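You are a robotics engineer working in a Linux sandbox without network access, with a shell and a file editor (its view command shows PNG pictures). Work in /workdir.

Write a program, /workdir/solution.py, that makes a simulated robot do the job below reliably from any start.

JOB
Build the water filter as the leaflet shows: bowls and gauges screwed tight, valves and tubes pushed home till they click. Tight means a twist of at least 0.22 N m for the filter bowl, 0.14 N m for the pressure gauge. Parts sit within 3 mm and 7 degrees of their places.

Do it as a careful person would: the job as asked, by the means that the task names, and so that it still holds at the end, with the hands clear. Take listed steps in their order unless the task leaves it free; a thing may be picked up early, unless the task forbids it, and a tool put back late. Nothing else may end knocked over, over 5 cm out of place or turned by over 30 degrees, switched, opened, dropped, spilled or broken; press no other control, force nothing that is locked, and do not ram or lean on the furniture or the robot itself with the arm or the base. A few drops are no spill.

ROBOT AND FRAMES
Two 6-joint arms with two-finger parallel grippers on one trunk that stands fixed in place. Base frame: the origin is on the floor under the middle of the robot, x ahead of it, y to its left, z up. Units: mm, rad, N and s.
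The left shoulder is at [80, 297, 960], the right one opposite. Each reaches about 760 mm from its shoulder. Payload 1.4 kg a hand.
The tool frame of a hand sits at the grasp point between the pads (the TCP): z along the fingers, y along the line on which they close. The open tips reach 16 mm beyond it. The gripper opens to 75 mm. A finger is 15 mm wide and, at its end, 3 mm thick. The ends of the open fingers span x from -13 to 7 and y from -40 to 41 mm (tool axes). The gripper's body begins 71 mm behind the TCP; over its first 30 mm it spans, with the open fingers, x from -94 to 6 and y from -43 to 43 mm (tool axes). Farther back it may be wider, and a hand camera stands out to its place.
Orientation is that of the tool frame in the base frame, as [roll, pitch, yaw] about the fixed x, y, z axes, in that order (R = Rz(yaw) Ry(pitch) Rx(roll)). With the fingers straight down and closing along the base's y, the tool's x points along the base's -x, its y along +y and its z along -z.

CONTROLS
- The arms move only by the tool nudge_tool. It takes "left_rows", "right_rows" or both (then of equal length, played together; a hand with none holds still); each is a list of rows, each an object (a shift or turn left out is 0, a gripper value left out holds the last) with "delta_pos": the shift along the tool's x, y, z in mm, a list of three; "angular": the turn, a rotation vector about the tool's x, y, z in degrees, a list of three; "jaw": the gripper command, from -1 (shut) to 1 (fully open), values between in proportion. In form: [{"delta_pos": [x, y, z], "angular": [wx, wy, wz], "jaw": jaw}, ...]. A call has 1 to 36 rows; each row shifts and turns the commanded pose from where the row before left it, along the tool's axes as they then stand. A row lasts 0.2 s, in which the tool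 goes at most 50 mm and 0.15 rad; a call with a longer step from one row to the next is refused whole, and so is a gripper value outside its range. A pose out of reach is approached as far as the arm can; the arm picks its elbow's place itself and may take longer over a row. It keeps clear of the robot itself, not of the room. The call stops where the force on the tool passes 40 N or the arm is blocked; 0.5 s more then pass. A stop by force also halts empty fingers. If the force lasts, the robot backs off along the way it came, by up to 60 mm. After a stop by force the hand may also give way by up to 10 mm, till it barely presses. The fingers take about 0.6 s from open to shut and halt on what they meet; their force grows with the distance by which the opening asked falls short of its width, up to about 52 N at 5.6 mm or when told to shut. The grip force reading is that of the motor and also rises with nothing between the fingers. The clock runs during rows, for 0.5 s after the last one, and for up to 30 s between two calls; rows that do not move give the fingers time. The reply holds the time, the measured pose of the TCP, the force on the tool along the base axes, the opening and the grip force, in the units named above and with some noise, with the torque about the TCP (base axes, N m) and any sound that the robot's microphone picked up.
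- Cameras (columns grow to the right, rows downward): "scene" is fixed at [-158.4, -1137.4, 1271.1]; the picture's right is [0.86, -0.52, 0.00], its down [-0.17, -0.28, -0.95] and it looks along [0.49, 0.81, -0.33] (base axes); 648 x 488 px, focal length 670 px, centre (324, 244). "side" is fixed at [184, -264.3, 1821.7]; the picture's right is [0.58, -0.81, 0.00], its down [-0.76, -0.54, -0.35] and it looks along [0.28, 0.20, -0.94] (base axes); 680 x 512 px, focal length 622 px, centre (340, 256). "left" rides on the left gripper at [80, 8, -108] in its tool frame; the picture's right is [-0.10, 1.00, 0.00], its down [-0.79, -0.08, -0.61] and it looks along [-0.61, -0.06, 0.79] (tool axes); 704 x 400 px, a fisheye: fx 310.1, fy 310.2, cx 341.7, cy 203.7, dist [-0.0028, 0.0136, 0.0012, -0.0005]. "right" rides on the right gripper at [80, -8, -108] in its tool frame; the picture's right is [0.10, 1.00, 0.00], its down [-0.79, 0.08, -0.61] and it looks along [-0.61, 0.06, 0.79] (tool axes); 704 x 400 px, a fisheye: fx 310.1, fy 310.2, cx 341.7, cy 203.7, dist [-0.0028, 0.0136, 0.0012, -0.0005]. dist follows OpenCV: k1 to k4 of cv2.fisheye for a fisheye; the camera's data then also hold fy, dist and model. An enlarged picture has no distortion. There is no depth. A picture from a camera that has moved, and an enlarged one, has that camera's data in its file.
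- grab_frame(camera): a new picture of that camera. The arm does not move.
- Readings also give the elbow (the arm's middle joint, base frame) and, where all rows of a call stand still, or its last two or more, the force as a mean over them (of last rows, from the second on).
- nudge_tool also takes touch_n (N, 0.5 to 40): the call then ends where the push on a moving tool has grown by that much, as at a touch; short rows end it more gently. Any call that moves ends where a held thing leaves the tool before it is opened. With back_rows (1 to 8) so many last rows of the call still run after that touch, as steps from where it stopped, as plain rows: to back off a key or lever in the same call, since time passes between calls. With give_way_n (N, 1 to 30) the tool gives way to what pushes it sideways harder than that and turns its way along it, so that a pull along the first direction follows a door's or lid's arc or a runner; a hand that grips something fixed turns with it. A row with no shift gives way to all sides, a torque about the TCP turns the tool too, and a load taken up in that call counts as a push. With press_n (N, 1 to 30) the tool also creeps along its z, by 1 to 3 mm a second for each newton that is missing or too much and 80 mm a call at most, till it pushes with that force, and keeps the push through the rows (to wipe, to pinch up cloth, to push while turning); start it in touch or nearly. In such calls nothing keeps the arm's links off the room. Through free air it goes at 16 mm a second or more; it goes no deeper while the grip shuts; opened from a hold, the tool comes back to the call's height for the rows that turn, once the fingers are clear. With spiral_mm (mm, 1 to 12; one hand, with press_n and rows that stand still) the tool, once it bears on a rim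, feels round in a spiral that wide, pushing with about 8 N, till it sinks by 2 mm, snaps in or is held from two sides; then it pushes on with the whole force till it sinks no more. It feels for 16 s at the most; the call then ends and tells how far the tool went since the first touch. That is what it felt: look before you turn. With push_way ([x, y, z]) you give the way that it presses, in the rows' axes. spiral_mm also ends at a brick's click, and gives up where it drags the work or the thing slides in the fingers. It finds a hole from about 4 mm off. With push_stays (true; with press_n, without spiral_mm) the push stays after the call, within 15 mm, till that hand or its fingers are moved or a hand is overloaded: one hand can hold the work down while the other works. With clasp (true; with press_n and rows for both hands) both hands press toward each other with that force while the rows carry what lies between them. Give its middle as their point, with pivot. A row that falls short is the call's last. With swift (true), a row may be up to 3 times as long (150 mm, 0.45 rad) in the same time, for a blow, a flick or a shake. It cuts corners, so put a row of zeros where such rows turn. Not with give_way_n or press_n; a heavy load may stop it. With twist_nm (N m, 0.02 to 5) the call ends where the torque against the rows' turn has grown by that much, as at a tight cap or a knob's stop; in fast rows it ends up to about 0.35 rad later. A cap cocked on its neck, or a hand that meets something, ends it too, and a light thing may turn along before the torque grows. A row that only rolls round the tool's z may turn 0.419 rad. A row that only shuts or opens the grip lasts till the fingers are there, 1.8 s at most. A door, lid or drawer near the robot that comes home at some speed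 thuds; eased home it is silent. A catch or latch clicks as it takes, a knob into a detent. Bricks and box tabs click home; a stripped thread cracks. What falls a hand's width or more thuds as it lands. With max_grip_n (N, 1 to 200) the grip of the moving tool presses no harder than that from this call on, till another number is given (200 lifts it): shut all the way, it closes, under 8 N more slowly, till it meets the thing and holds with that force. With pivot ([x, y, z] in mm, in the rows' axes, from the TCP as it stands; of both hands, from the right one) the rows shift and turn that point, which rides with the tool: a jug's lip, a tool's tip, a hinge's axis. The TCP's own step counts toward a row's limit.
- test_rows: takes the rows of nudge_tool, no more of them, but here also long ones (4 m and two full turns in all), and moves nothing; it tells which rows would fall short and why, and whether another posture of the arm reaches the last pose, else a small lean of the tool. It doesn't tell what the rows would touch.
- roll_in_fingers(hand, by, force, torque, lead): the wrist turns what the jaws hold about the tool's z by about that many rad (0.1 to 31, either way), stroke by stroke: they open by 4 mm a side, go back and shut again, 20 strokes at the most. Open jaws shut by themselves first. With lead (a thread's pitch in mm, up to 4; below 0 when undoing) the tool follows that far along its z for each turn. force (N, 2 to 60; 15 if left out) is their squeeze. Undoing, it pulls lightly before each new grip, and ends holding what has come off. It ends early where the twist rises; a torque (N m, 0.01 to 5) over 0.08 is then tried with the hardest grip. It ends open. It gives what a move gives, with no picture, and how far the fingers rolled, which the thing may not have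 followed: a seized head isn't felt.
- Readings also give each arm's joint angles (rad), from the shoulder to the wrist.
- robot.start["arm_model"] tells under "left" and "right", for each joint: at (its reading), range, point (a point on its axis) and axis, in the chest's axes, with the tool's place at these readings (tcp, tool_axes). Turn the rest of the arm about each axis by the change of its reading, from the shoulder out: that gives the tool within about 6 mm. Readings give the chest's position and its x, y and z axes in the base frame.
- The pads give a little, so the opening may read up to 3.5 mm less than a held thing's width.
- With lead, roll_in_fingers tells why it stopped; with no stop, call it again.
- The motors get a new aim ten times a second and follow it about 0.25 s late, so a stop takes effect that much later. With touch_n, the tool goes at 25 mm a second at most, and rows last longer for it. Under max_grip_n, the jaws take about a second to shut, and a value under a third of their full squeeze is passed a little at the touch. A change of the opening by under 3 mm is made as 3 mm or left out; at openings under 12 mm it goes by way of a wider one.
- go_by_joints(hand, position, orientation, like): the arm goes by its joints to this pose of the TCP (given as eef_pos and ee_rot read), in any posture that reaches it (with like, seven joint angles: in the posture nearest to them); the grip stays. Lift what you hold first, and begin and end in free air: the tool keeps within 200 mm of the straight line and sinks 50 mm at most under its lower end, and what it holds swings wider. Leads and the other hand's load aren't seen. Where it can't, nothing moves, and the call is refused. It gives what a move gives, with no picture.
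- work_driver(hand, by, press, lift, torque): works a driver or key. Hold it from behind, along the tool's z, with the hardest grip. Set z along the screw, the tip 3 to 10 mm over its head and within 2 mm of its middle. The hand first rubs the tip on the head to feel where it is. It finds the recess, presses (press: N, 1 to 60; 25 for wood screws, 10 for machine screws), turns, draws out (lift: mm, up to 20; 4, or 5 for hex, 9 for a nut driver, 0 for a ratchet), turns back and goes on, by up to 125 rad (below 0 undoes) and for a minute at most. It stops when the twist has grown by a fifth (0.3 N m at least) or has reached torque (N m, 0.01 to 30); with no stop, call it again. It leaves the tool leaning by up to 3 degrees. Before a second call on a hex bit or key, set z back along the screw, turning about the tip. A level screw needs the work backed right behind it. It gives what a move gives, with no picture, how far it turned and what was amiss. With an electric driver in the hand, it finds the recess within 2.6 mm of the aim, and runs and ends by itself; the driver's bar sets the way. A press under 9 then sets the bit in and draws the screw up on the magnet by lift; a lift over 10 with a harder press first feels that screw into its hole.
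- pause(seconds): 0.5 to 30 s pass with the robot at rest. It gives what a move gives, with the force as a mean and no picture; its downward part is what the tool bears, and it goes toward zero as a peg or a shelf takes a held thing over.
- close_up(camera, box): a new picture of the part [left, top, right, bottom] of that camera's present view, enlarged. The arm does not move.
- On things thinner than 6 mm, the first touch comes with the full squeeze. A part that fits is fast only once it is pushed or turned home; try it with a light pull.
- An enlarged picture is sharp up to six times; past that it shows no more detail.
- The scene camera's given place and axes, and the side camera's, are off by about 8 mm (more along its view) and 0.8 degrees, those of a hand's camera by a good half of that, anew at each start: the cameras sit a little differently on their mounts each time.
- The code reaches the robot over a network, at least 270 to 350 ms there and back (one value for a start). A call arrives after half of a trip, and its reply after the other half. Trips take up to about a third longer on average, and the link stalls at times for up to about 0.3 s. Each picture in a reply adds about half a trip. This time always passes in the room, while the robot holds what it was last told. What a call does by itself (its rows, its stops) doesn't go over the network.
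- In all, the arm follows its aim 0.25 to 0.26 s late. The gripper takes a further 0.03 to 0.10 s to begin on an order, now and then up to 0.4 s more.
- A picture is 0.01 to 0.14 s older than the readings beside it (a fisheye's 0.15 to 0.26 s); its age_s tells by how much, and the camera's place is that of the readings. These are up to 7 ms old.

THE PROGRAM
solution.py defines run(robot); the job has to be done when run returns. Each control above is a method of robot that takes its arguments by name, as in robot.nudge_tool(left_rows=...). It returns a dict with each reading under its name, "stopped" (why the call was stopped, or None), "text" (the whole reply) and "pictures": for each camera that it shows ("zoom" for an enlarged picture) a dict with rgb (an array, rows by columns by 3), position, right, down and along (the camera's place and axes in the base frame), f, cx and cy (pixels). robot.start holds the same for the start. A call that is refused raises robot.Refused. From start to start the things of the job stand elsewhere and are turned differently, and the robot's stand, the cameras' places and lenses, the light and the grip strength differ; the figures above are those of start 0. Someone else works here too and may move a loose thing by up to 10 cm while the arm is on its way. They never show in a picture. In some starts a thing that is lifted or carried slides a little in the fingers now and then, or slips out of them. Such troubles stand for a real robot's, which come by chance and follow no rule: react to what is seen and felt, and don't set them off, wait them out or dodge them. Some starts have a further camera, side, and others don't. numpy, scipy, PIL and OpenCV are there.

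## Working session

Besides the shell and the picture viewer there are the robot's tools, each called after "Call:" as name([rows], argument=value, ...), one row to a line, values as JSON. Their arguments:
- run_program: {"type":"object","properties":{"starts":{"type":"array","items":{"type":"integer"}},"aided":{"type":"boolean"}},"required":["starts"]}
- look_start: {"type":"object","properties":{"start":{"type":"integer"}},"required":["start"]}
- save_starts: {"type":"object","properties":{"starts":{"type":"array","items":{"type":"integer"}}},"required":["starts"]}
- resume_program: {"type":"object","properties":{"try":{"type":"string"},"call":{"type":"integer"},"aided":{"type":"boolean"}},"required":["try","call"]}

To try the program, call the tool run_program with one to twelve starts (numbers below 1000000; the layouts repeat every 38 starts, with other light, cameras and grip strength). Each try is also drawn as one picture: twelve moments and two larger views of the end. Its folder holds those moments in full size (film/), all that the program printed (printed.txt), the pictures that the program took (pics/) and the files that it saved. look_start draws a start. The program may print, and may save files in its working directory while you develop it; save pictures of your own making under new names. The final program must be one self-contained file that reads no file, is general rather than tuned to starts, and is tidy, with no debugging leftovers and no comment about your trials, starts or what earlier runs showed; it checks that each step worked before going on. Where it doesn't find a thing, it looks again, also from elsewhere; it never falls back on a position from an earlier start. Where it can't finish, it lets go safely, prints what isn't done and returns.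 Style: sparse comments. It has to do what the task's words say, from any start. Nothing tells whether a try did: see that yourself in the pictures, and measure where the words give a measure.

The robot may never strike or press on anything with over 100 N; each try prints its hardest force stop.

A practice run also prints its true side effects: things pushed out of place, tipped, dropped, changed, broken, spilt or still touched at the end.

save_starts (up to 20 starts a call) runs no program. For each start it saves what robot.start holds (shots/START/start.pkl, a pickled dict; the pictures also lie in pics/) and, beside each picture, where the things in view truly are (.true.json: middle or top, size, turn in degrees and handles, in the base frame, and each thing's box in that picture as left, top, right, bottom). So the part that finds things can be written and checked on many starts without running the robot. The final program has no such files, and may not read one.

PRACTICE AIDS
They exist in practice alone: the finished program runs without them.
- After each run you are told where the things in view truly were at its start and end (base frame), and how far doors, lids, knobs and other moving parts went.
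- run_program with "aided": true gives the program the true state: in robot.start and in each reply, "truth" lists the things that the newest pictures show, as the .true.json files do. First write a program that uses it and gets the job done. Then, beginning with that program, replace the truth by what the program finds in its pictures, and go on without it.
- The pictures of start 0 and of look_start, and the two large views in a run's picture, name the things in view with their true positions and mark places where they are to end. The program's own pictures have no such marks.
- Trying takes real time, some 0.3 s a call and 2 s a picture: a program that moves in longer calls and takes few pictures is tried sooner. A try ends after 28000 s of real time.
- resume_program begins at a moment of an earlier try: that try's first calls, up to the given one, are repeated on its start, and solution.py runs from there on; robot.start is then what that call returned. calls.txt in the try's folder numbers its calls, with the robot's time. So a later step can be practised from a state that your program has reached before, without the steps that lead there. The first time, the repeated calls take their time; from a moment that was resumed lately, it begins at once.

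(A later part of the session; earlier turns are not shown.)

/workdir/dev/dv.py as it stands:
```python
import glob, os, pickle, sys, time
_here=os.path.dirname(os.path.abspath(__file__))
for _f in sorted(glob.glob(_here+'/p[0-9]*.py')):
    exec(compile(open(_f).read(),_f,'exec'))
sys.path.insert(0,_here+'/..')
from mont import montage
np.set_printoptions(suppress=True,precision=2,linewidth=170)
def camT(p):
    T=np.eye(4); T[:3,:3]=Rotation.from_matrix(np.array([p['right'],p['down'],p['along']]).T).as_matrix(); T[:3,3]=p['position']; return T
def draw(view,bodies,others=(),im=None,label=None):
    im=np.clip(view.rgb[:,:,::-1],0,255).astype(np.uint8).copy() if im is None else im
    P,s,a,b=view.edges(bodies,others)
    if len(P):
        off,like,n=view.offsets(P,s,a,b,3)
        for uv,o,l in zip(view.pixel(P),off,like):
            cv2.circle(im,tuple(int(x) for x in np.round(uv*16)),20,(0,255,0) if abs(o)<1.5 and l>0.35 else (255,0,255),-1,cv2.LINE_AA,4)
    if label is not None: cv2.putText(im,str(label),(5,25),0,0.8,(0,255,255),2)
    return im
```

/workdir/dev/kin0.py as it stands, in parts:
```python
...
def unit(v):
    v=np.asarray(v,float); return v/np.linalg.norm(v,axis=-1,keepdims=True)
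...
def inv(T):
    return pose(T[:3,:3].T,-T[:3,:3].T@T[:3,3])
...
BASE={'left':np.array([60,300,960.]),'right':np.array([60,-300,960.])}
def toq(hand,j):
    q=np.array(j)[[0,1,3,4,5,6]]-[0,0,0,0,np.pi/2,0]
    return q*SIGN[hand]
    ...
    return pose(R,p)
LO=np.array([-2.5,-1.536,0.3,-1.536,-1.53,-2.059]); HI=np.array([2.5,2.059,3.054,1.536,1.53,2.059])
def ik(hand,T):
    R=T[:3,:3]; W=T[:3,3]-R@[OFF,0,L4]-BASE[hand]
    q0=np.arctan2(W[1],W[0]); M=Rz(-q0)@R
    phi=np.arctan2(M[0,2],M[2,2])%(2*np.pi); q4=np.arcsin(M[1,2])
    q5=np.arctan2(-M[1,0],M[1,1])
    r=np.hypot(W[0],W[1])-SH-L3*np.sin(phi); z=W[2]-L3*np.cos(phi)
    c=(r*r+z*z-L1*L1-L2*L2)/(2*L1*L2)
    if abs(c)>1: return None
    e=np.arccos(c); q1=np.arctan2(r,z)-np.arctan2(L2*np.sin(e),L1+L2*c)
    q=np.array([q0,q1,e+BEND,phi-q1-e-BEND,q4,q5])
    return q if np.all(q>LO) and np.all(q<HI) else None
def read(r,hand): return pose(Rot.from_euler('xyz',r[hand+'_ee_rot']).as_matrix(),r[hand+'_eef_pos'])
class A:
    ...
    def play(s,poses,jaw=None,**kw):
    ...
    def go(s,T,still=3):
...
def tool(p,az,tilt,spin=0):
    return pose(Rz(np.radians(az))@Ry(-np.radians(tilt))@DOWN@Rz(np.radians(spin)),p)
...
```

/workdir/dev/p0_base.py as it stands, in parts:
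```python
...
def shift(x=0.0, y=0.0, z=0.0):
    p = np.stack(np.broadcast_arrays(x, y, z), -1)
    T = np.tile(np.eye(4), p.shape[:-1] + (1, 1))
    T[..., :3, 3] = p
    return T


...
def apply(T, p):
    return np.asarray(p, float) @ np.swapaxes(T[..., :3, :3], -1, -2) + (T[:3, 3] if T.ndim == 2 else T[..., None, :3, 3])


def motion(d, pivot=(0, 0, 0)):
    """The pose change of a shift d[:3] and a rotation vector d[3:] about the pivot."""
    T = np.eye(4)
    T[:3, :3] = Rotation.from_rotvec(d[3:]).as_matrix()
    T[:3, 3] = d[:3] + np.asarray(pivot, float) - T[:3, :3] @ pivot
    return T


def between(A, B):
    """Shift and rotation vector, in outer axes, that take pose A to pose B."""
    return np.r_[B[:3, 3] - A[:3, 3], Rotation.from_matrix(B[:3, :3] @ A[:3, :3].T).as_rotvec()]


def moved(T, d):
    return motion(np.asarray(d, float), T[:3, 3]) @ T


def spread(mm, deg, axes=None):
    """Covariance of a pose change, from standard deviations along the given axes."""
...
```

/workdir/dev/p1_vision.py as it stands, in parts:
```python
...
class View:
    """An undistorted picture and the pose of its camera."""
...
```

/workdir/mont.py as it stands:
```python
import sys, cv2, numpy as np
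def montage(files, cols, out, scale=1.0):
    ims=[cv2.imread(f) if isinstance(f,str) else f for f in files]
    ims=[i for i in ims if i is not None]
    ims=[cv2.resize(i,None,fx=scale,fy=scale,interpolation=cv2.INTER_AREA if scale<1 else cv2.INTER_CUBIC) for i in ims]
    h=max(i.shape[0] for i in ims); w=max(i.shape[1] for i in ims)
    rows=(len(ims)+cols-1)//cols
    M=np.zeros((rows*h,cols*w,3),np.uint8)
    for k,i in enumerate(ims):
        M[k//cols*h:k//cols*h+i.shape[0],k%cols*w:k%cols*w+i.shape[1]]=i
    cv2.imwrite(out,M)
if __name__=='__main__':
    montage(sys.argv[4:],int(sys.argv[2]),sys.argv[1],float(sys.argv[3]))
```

View /tmp/m.png

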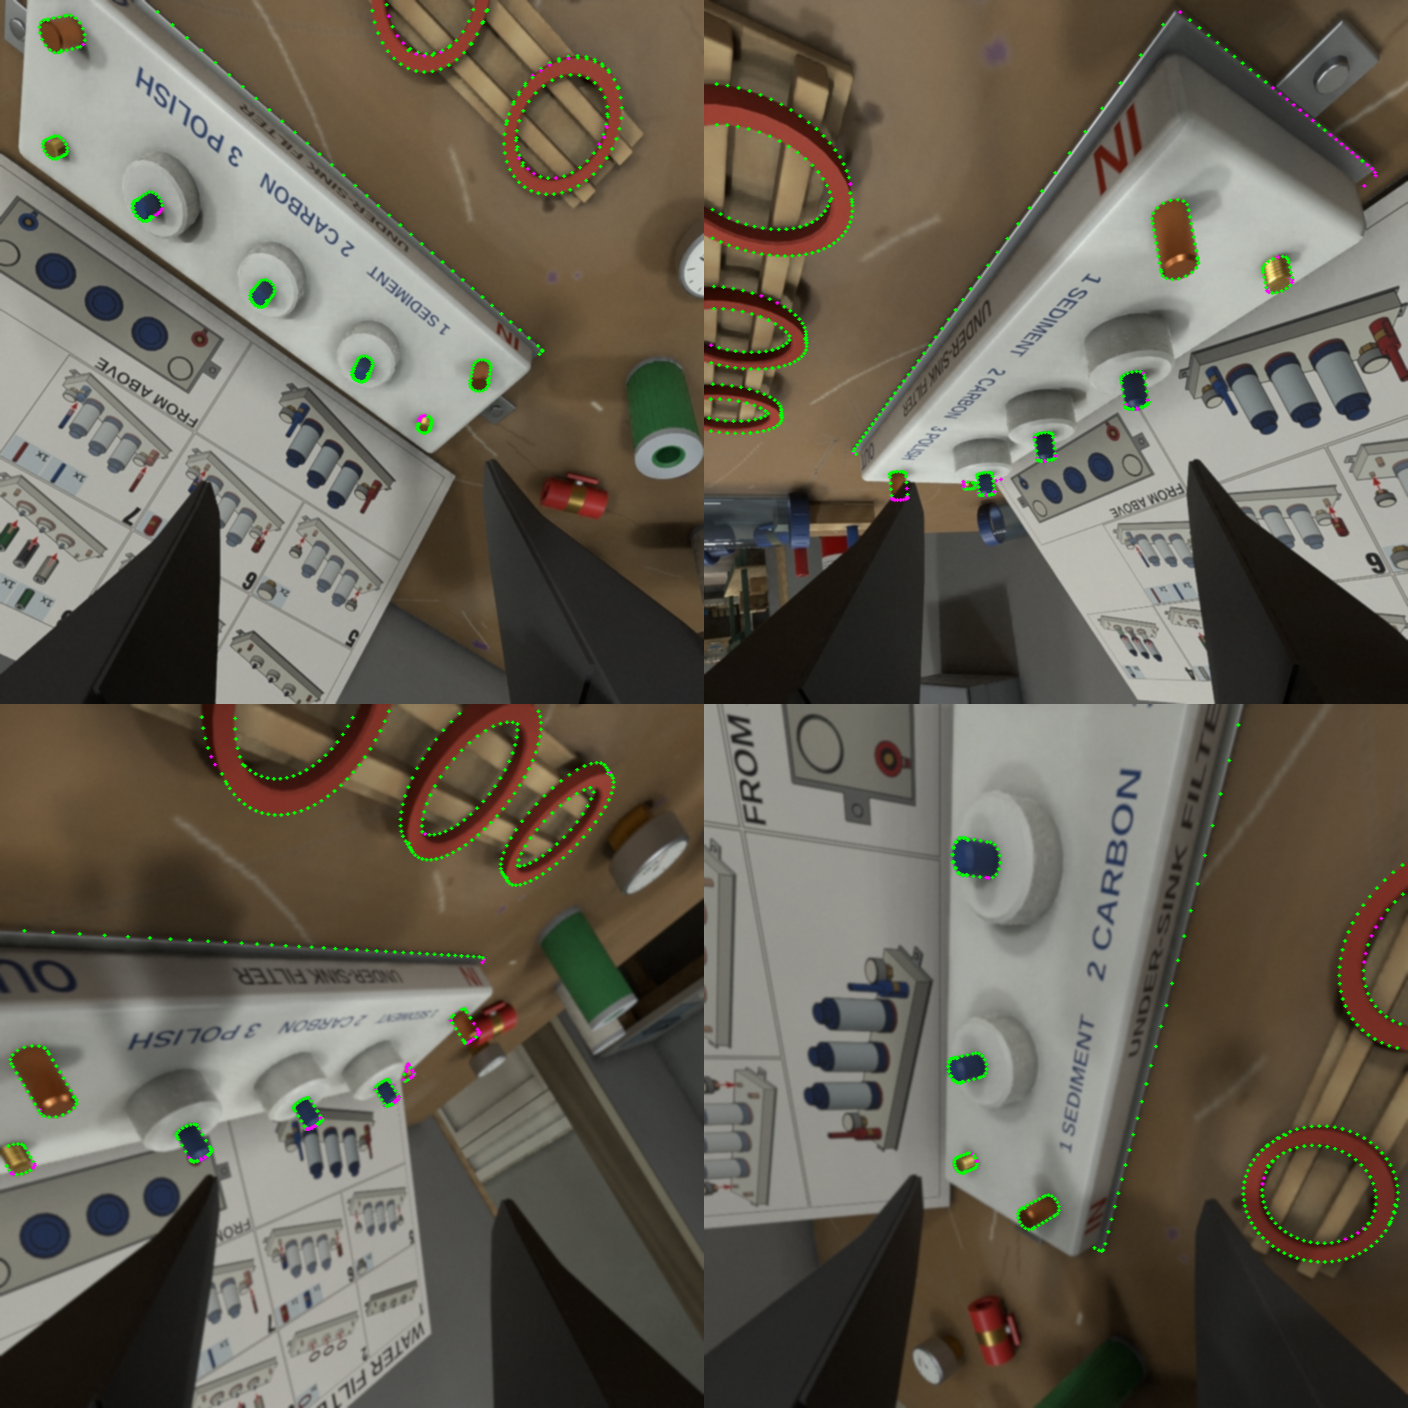

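```bash
cd /workdir/dev; cat > kc.py <<'EOF'
from dv import *
import kin0
from scipy.optimize import least_squares
log=pickle.load(open('../runs/005_start0/log.pkl','rb')); poses=pickle.load(open('/tmp/poses2.pkl','rb'))
def chain(hand,q):
    F=[shift(*kin0.BASE[hand])@rz(q[0])]
    F.append(F[-1]@shift(20)@ry(q[1]))
    F.append(F[-1]@shift(z=264)@ry(q[2]-0.2403))
    F.append(F[-1]@shift(z=252.3)@ry(q[3]+0.2403))
    F.append(F[-1]@shift(z=74)@rx(-q[4]))
    F.append(F[-1]@rz(-q[5]))
    F.append(F[-1]@shift(44,0,166.4))
    return F
AX=[Z,Y,Y,Y,-X,-Z]
def torque(hand,q):
    F=chain(hand,q); ms=[(1,1.47,[0,0,130]),(2,0.98,[0,0,125]),(3,0.47,[-40,0,60]),(4,0.37,[0,0,35]),(5,0.7,[0,0,80])]
    return np.array([sum(m*9.81e-3*np.cross(apply(F[l],c)-F[j][:3,3],-Z)@(F[j][:3,:3]@AX[j]) for l,m,c in ms if l>=j) for j in range(6)])
if __name__=='__main__':
  for hand in ('left','right'):
    ids=[i for i in poses if log[i]['hand']==hand]
    Tr=[kin0.read(log[i]['r'],hand) for i in ids]
    Q=np.array([kin0.toq(hand,log[i]['r'][hand+'_joint angles']) for i in ids])
    print('fk vs read',np.abs([between(chain(hand,q)[-1],T) for q,T in zip(Q,Tr)]).max(0))
    Ms=[inv(T)@camT(log[i]['pic']) for T,i in zip(Tr,ids)]
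    print('mount',Ms[0].round(3).tolist(),np.std([between(Ms[0],m) for m in Ms],0)/[1,1,1,DEG,DEG,DEG])
    Mn=moved(Ms[0],np.median([between(Ms[0],m) for m in Ms],0))
    tau=np.array([torque(hand,q) for q in Q]); dirn=np.sign(np.diff(np.vstack([Q[0],Q]),axis=0))
    def parts(x): return dict(off=x[:6],mount=x[6:12],sag=x[12:18],back=x[18:24],gain=x[24:30],base=x[30:36],dirn=x[36:42])
    def res(x,use):
        p=parts(x); out=[]
        for k,i in enumerate(ids):
            q=Q[k]+DEG*(p['off']+p['sag']*tau[k]+p['back']*np.tanh(tau[k]/0.05)+p['gain']*(Q[k]-Q.mean(0))+p['dirn']*dirn[k])
            C=motion(p['base']*[1,1,1,DEG,DEG,DEG],[415,0,758])@chain(hand,q)[-1]@moved(Mn,p['mount']*[1,1,1,DEG,DEG,DEG])
            out.append(between(C@shift(z=300),poses[i]@shift(z=300))/[1,1,1,DEG/3,DEG/3,DEG/3])
        return np.r_[np.ravel(out),np.concatenate([v*(0.05 if k in use else 1e3) for k,v in p.items()])]
    for use in (['off','mount'],['off','mount','sag'],['off','mount','sag','base'],['off','mount','sag','back'],['off','mount','sag','gain'],['off','mount','sag','dirn'],['off','mount','sag','back','dirn','base'],['off','mount','sag','back','gain','dirn','base']):
        s=least_squares(res,np.zeros(42),args=(use,)); r=s.fun[:-42].reshape(-1,6)
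        print(hand,use,'rms',r.std(0)/[1,1,1,3,3,3]); print('    ',{k:v.round(2).tolist() for k,v in parts(s.x).items() if k in use})
EOF
time python3 kc.py
```

```text
fk vs read [0.46 0.67 1.12 0.   0.   0.  ]
mount [[-0.097, -0.787, -0.609, 79.141], [0.995, -0.075, -0.061, 8.665], [0.002, -0.612, 0.791, -106.966], [0.0, 0.0, 0.0, 1.0]] [1.03 0.51 0.38 0.04 0.07 0.04]
left ['off', 'mount'] rms [1.89 2.39 2.73 0.38 0.32 0.26]
     {'off': [-0.39, 1.82, -1.9, 3.4, 3.29, -2.35], 'mount': [-6.58, 0.92, 2.93, 0.78, 1.09, -0.65]}
left ['off', 'mount', 'sag'] rms [1.02 2.   1.45 0.44 0.32 0.25]
     {'off': [-0.34, 2.84, -2.17, 2.52, 3.33, -2.18], 'mount': [-6.06, 0.75, 1.96, 0.8, 0.94, -0.41], 'sag': [0.0, -0.04, -0.11, 1.38, -0.94, 0.0]}
left ['off', 'mount', 'sag', 'base'] rms [0.63 0.94 0.65 0.1  0.14 0.13]
     {'off': [0.34, 0.36, 0.71, 2.81, 3.0, -1.09], 'mount': [-4.41, 0.41, 0.44, 0.55, 0.52, -0.45], 'sag': [-0.0, 0.02, -0.05, 0.44, 0.59, 0.0], 'base': [8.68, -7.47, 1.25, 0.72, -0.44, -1.58]}
left ['off', 'mount', 'sag', 'back'] rms [1.   2.03 1.44 0.44 0.33 0.25]
     {'off': [-0.35, 1.42, -1.09, 1.26, 3.33, -2.17], 'mount': [-6.07, 0.77, 1.96, 0.8, 0.93, -0.4], 'sag': [-0.0, -0.04, -0.1, 1.38, -0.67, 0.0], 'back': [0.0, 1.43, -1.09, 1.26, -0.07, 0.0]}
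left ['off', 'mount', 'sag', 'gain'] rms [0.99 1.62 1.32 0.31 0.22 0.36]
     {'off': [-0.37, 2.1, -3.89, 3.51, 3.21, -2.04], 'mount': [-5.64, 0.66, -0.33, 0.71, 0.69, -0.27], 'sag': [-0.0, 0.14, -0.02, 0.98, 2.31, -0.0], 'gain': [-1.03, -0.49, 1.23, 0.85, 1.16, -0.14]}
left ['off', 'mount', 'sag', 'dirn'] rms [0.98 1.76 1.15 0.37 0.3  0.32]
     {'off': [-0.38, 3.14, -2.11, 2.65, 3.38, -2.14], 'mount': [-6.21, 0.74, 0.61, 0.81, 0.87, -0.37], 'sag': [0.0, -0.05, -0.15, 1.22, -0.79, -0.0], 'dirn': [-0.2, -0.03, 0.1, 0.08, -0.09, -0.14]}
left ['off', 'mount', 'sag', 'back', 'dirn', 'base'] rms [0.44 0.64 0.5  0.08 0.12 0.08]
     {'off': [0.3, 0.35, 0.38, 1.45, 3.06, -1.15], 'mount': [-4.67, 0.39, -0.18, 0.57, 0.5, -0.42], 'sag': [0.0, 0.03, -0.1, 0.43, 1.01, 0.0], 'back': [-0.0, 0.35, 0.38, 1.46, -0.01, -0.0], 'base': [9.29, -8.03, 2.88, 0.49, -0.66, -1.5], 'dirn': [-0.1, -0.05, 0.02, 0.01, 0.01, -0.06]}
left ['off', 'mount', 'sag', 'back', 'gain', 'dirn', 'base'] rms [0.4  0.61 0.51 0.08 0.13 0.08]
     {'off': [0.28, 0.57, 0.28, 1.4, 3.02, -1.15], 'mount': [-4.7, 0.39, -0.61, 0.57, 0.48, -0.42], 'sag': [-0.0, 0.0, -0.09, 0.53, 2.01, -0.0], 'back': [-0.0, 0.57, 0.28, 1.4, 0.0, -0.0], 'gain': [-0.1, 0.15, 0.02, 0.12, 0.59, 0.01], 'base': [8.95, -7.73, 2.73, 0.5, -0.64, -1.49], 'dirn': [-0.1, -0.05, 0.02, 0.01, 0.01, -0.07]}
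fk vs read [0.55 0.6  0.73 0.   0.   0.  ]
mount [[0.098, -0.787, -0.609, 79.485], [0.995, 0.078, 0.059, -9.214], [0.001, -0.612, 0.791, -106.983], [0.0, 0.0, 0.0, 1.0]] [0.57 1.06 0.33 0.08 0.07 0.03]
right ['off', 'mount'] rms [1.72 2.71 2.41 0.38 0.38 0.2 ]
     {'off': [-1.49, 2.22, -3.26, 5.5, 0.83, -0.36], 'mount': [-4.81, -0.37, 9.97, -0.39, 0.46, 1.79]}
right ['off', 'mount', 'sag'] rms [1.13 2.32 1.55 0.43 0.47 0.18]
     {'off': [-1.45, 3.26, -3.59, 4.83, 0.78, -0.48], 'mount': [-4.11, -0.36, 10.66, -0.35, 0.3, 1.71], 'sag': [-0.0, -0.08, -0.08, 1.39, -0.09, -0.0]}
right ['off', 'mount', 'sag', 'base'] rms [0.83 1.08 0.65 0.1  0.15 0.15]
     {'off': [-1.81, -0.52, -0.47, 4.87, 0.51, -1.99], 'mount': [-4.44, 0.58, 6.06, 0.11, 0.22, 1.31], 'sag': [-0.0, 0.04, 0.01, 0.44, 0.5, -0.0], 'base': [8.52, 7.09, -4.1, -0.01, 0.37, 1.82]}
right ['off', 'mount', 'sag', 'back'] rms [1.13 2.3  1.57 0.44 0.47 0.18]
     {'off': [-1.45, 1.62, -1.79, 2.41, 0.78, -0.48], 'mount': [-4.12, -0.36, 10.68, -0.35, 0.29, 1.71], 'sag': [-0.0, -0.08, -0.08, 1.39, -0.23, -0.0], 'back': [-0.0, 1.62, -1.79, 2.41, 0.05, 0.0]}
right ['off', 'mount', 'sag', 'gain'] rms [1.29 1.84 1.23 0.34 0.44 0.28]
     {'off': [-1.48, 1.21, -5.48, 6.23, 0.85, -0.47], 'mount': [-4.15, -0.31, 7.01, -0.28, 0.12, 1.66], 'sag': [0.0, 0.23, 0.15, -0.07, 1.09, -0.0], 'gain': [-1.27, -1.98, 0.65, -0.21, 0.06, -0.12]}
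right ['off', 'mount', 'sag', 'dirn'] rms [1.05 1.88 1.37 0.4  0.48 0.16]
     {'off': [-1.44, 3.63, -4.43, 4.76, 0.8, -0.52], 'mount': [-4.18, -0.27, 8.91, -0.35, 0.23, 1.64], 'sag': [-0.0, -0.08, 0.04, 1.33, 0.11, -0.0], 'dirn': [-0.21, 0.01, 0.06, 0.04, -0.04, -0.09]}
right ['off', 'mount', 'sag', 'back', 'dirn', 'base'] rms [0.46 0.63 0.45 0.09 0.14 0.09]
     {'off': [-1.83, -0.08, -0.36, 2.43, 0.52, -1.96], 'mount': [-4.56, 0.57, 5.35, 0.1, 0.15, 1.3], 'sag': [0.0, 0.06, 0.04, 0.43, 0.95, 0.0], 'back': [-0.0, -0.08, -0.36, 2.42, 0.04, 0.0], 'base': [9.65, 8.09, -0.84, 0.22, -0.04, 1.8], 'dirn': [-0.14, -0.09, -0.0, -0.01, -0.03, -0.04]}
right ['off', 'mount', 'sag', 'back', 'gain', 'dirn', 'base'] rms [0.45 0.63 0.45 0.09 0.14 0.09]
     {'off': [-1.83, -0.28, -0.39, 2.51, 0.52, -1.96], 'mount': [-4.62, 0.58, 4.98, 0.1, 0.14, 1.3], 'sag': [0.0, 0.12, 0.02, 0.35, 0.97, -0.0], 'back': [0.0, -0.28, -0.39, 2.51, 0.06, -0.0], 'gain': [-0.14, -0.5, -0.05, -0.12, -0.03, -0.01], 'base': [9.55, 8.01, -1.0, 0.24, -0.1, 1.81], 'dirn': [-0.14, -0.09, -0.0, -0.01, -0.02, -0.04]}
real	0m44.885s
user	0m55.015s
sys	0m0.440s
```

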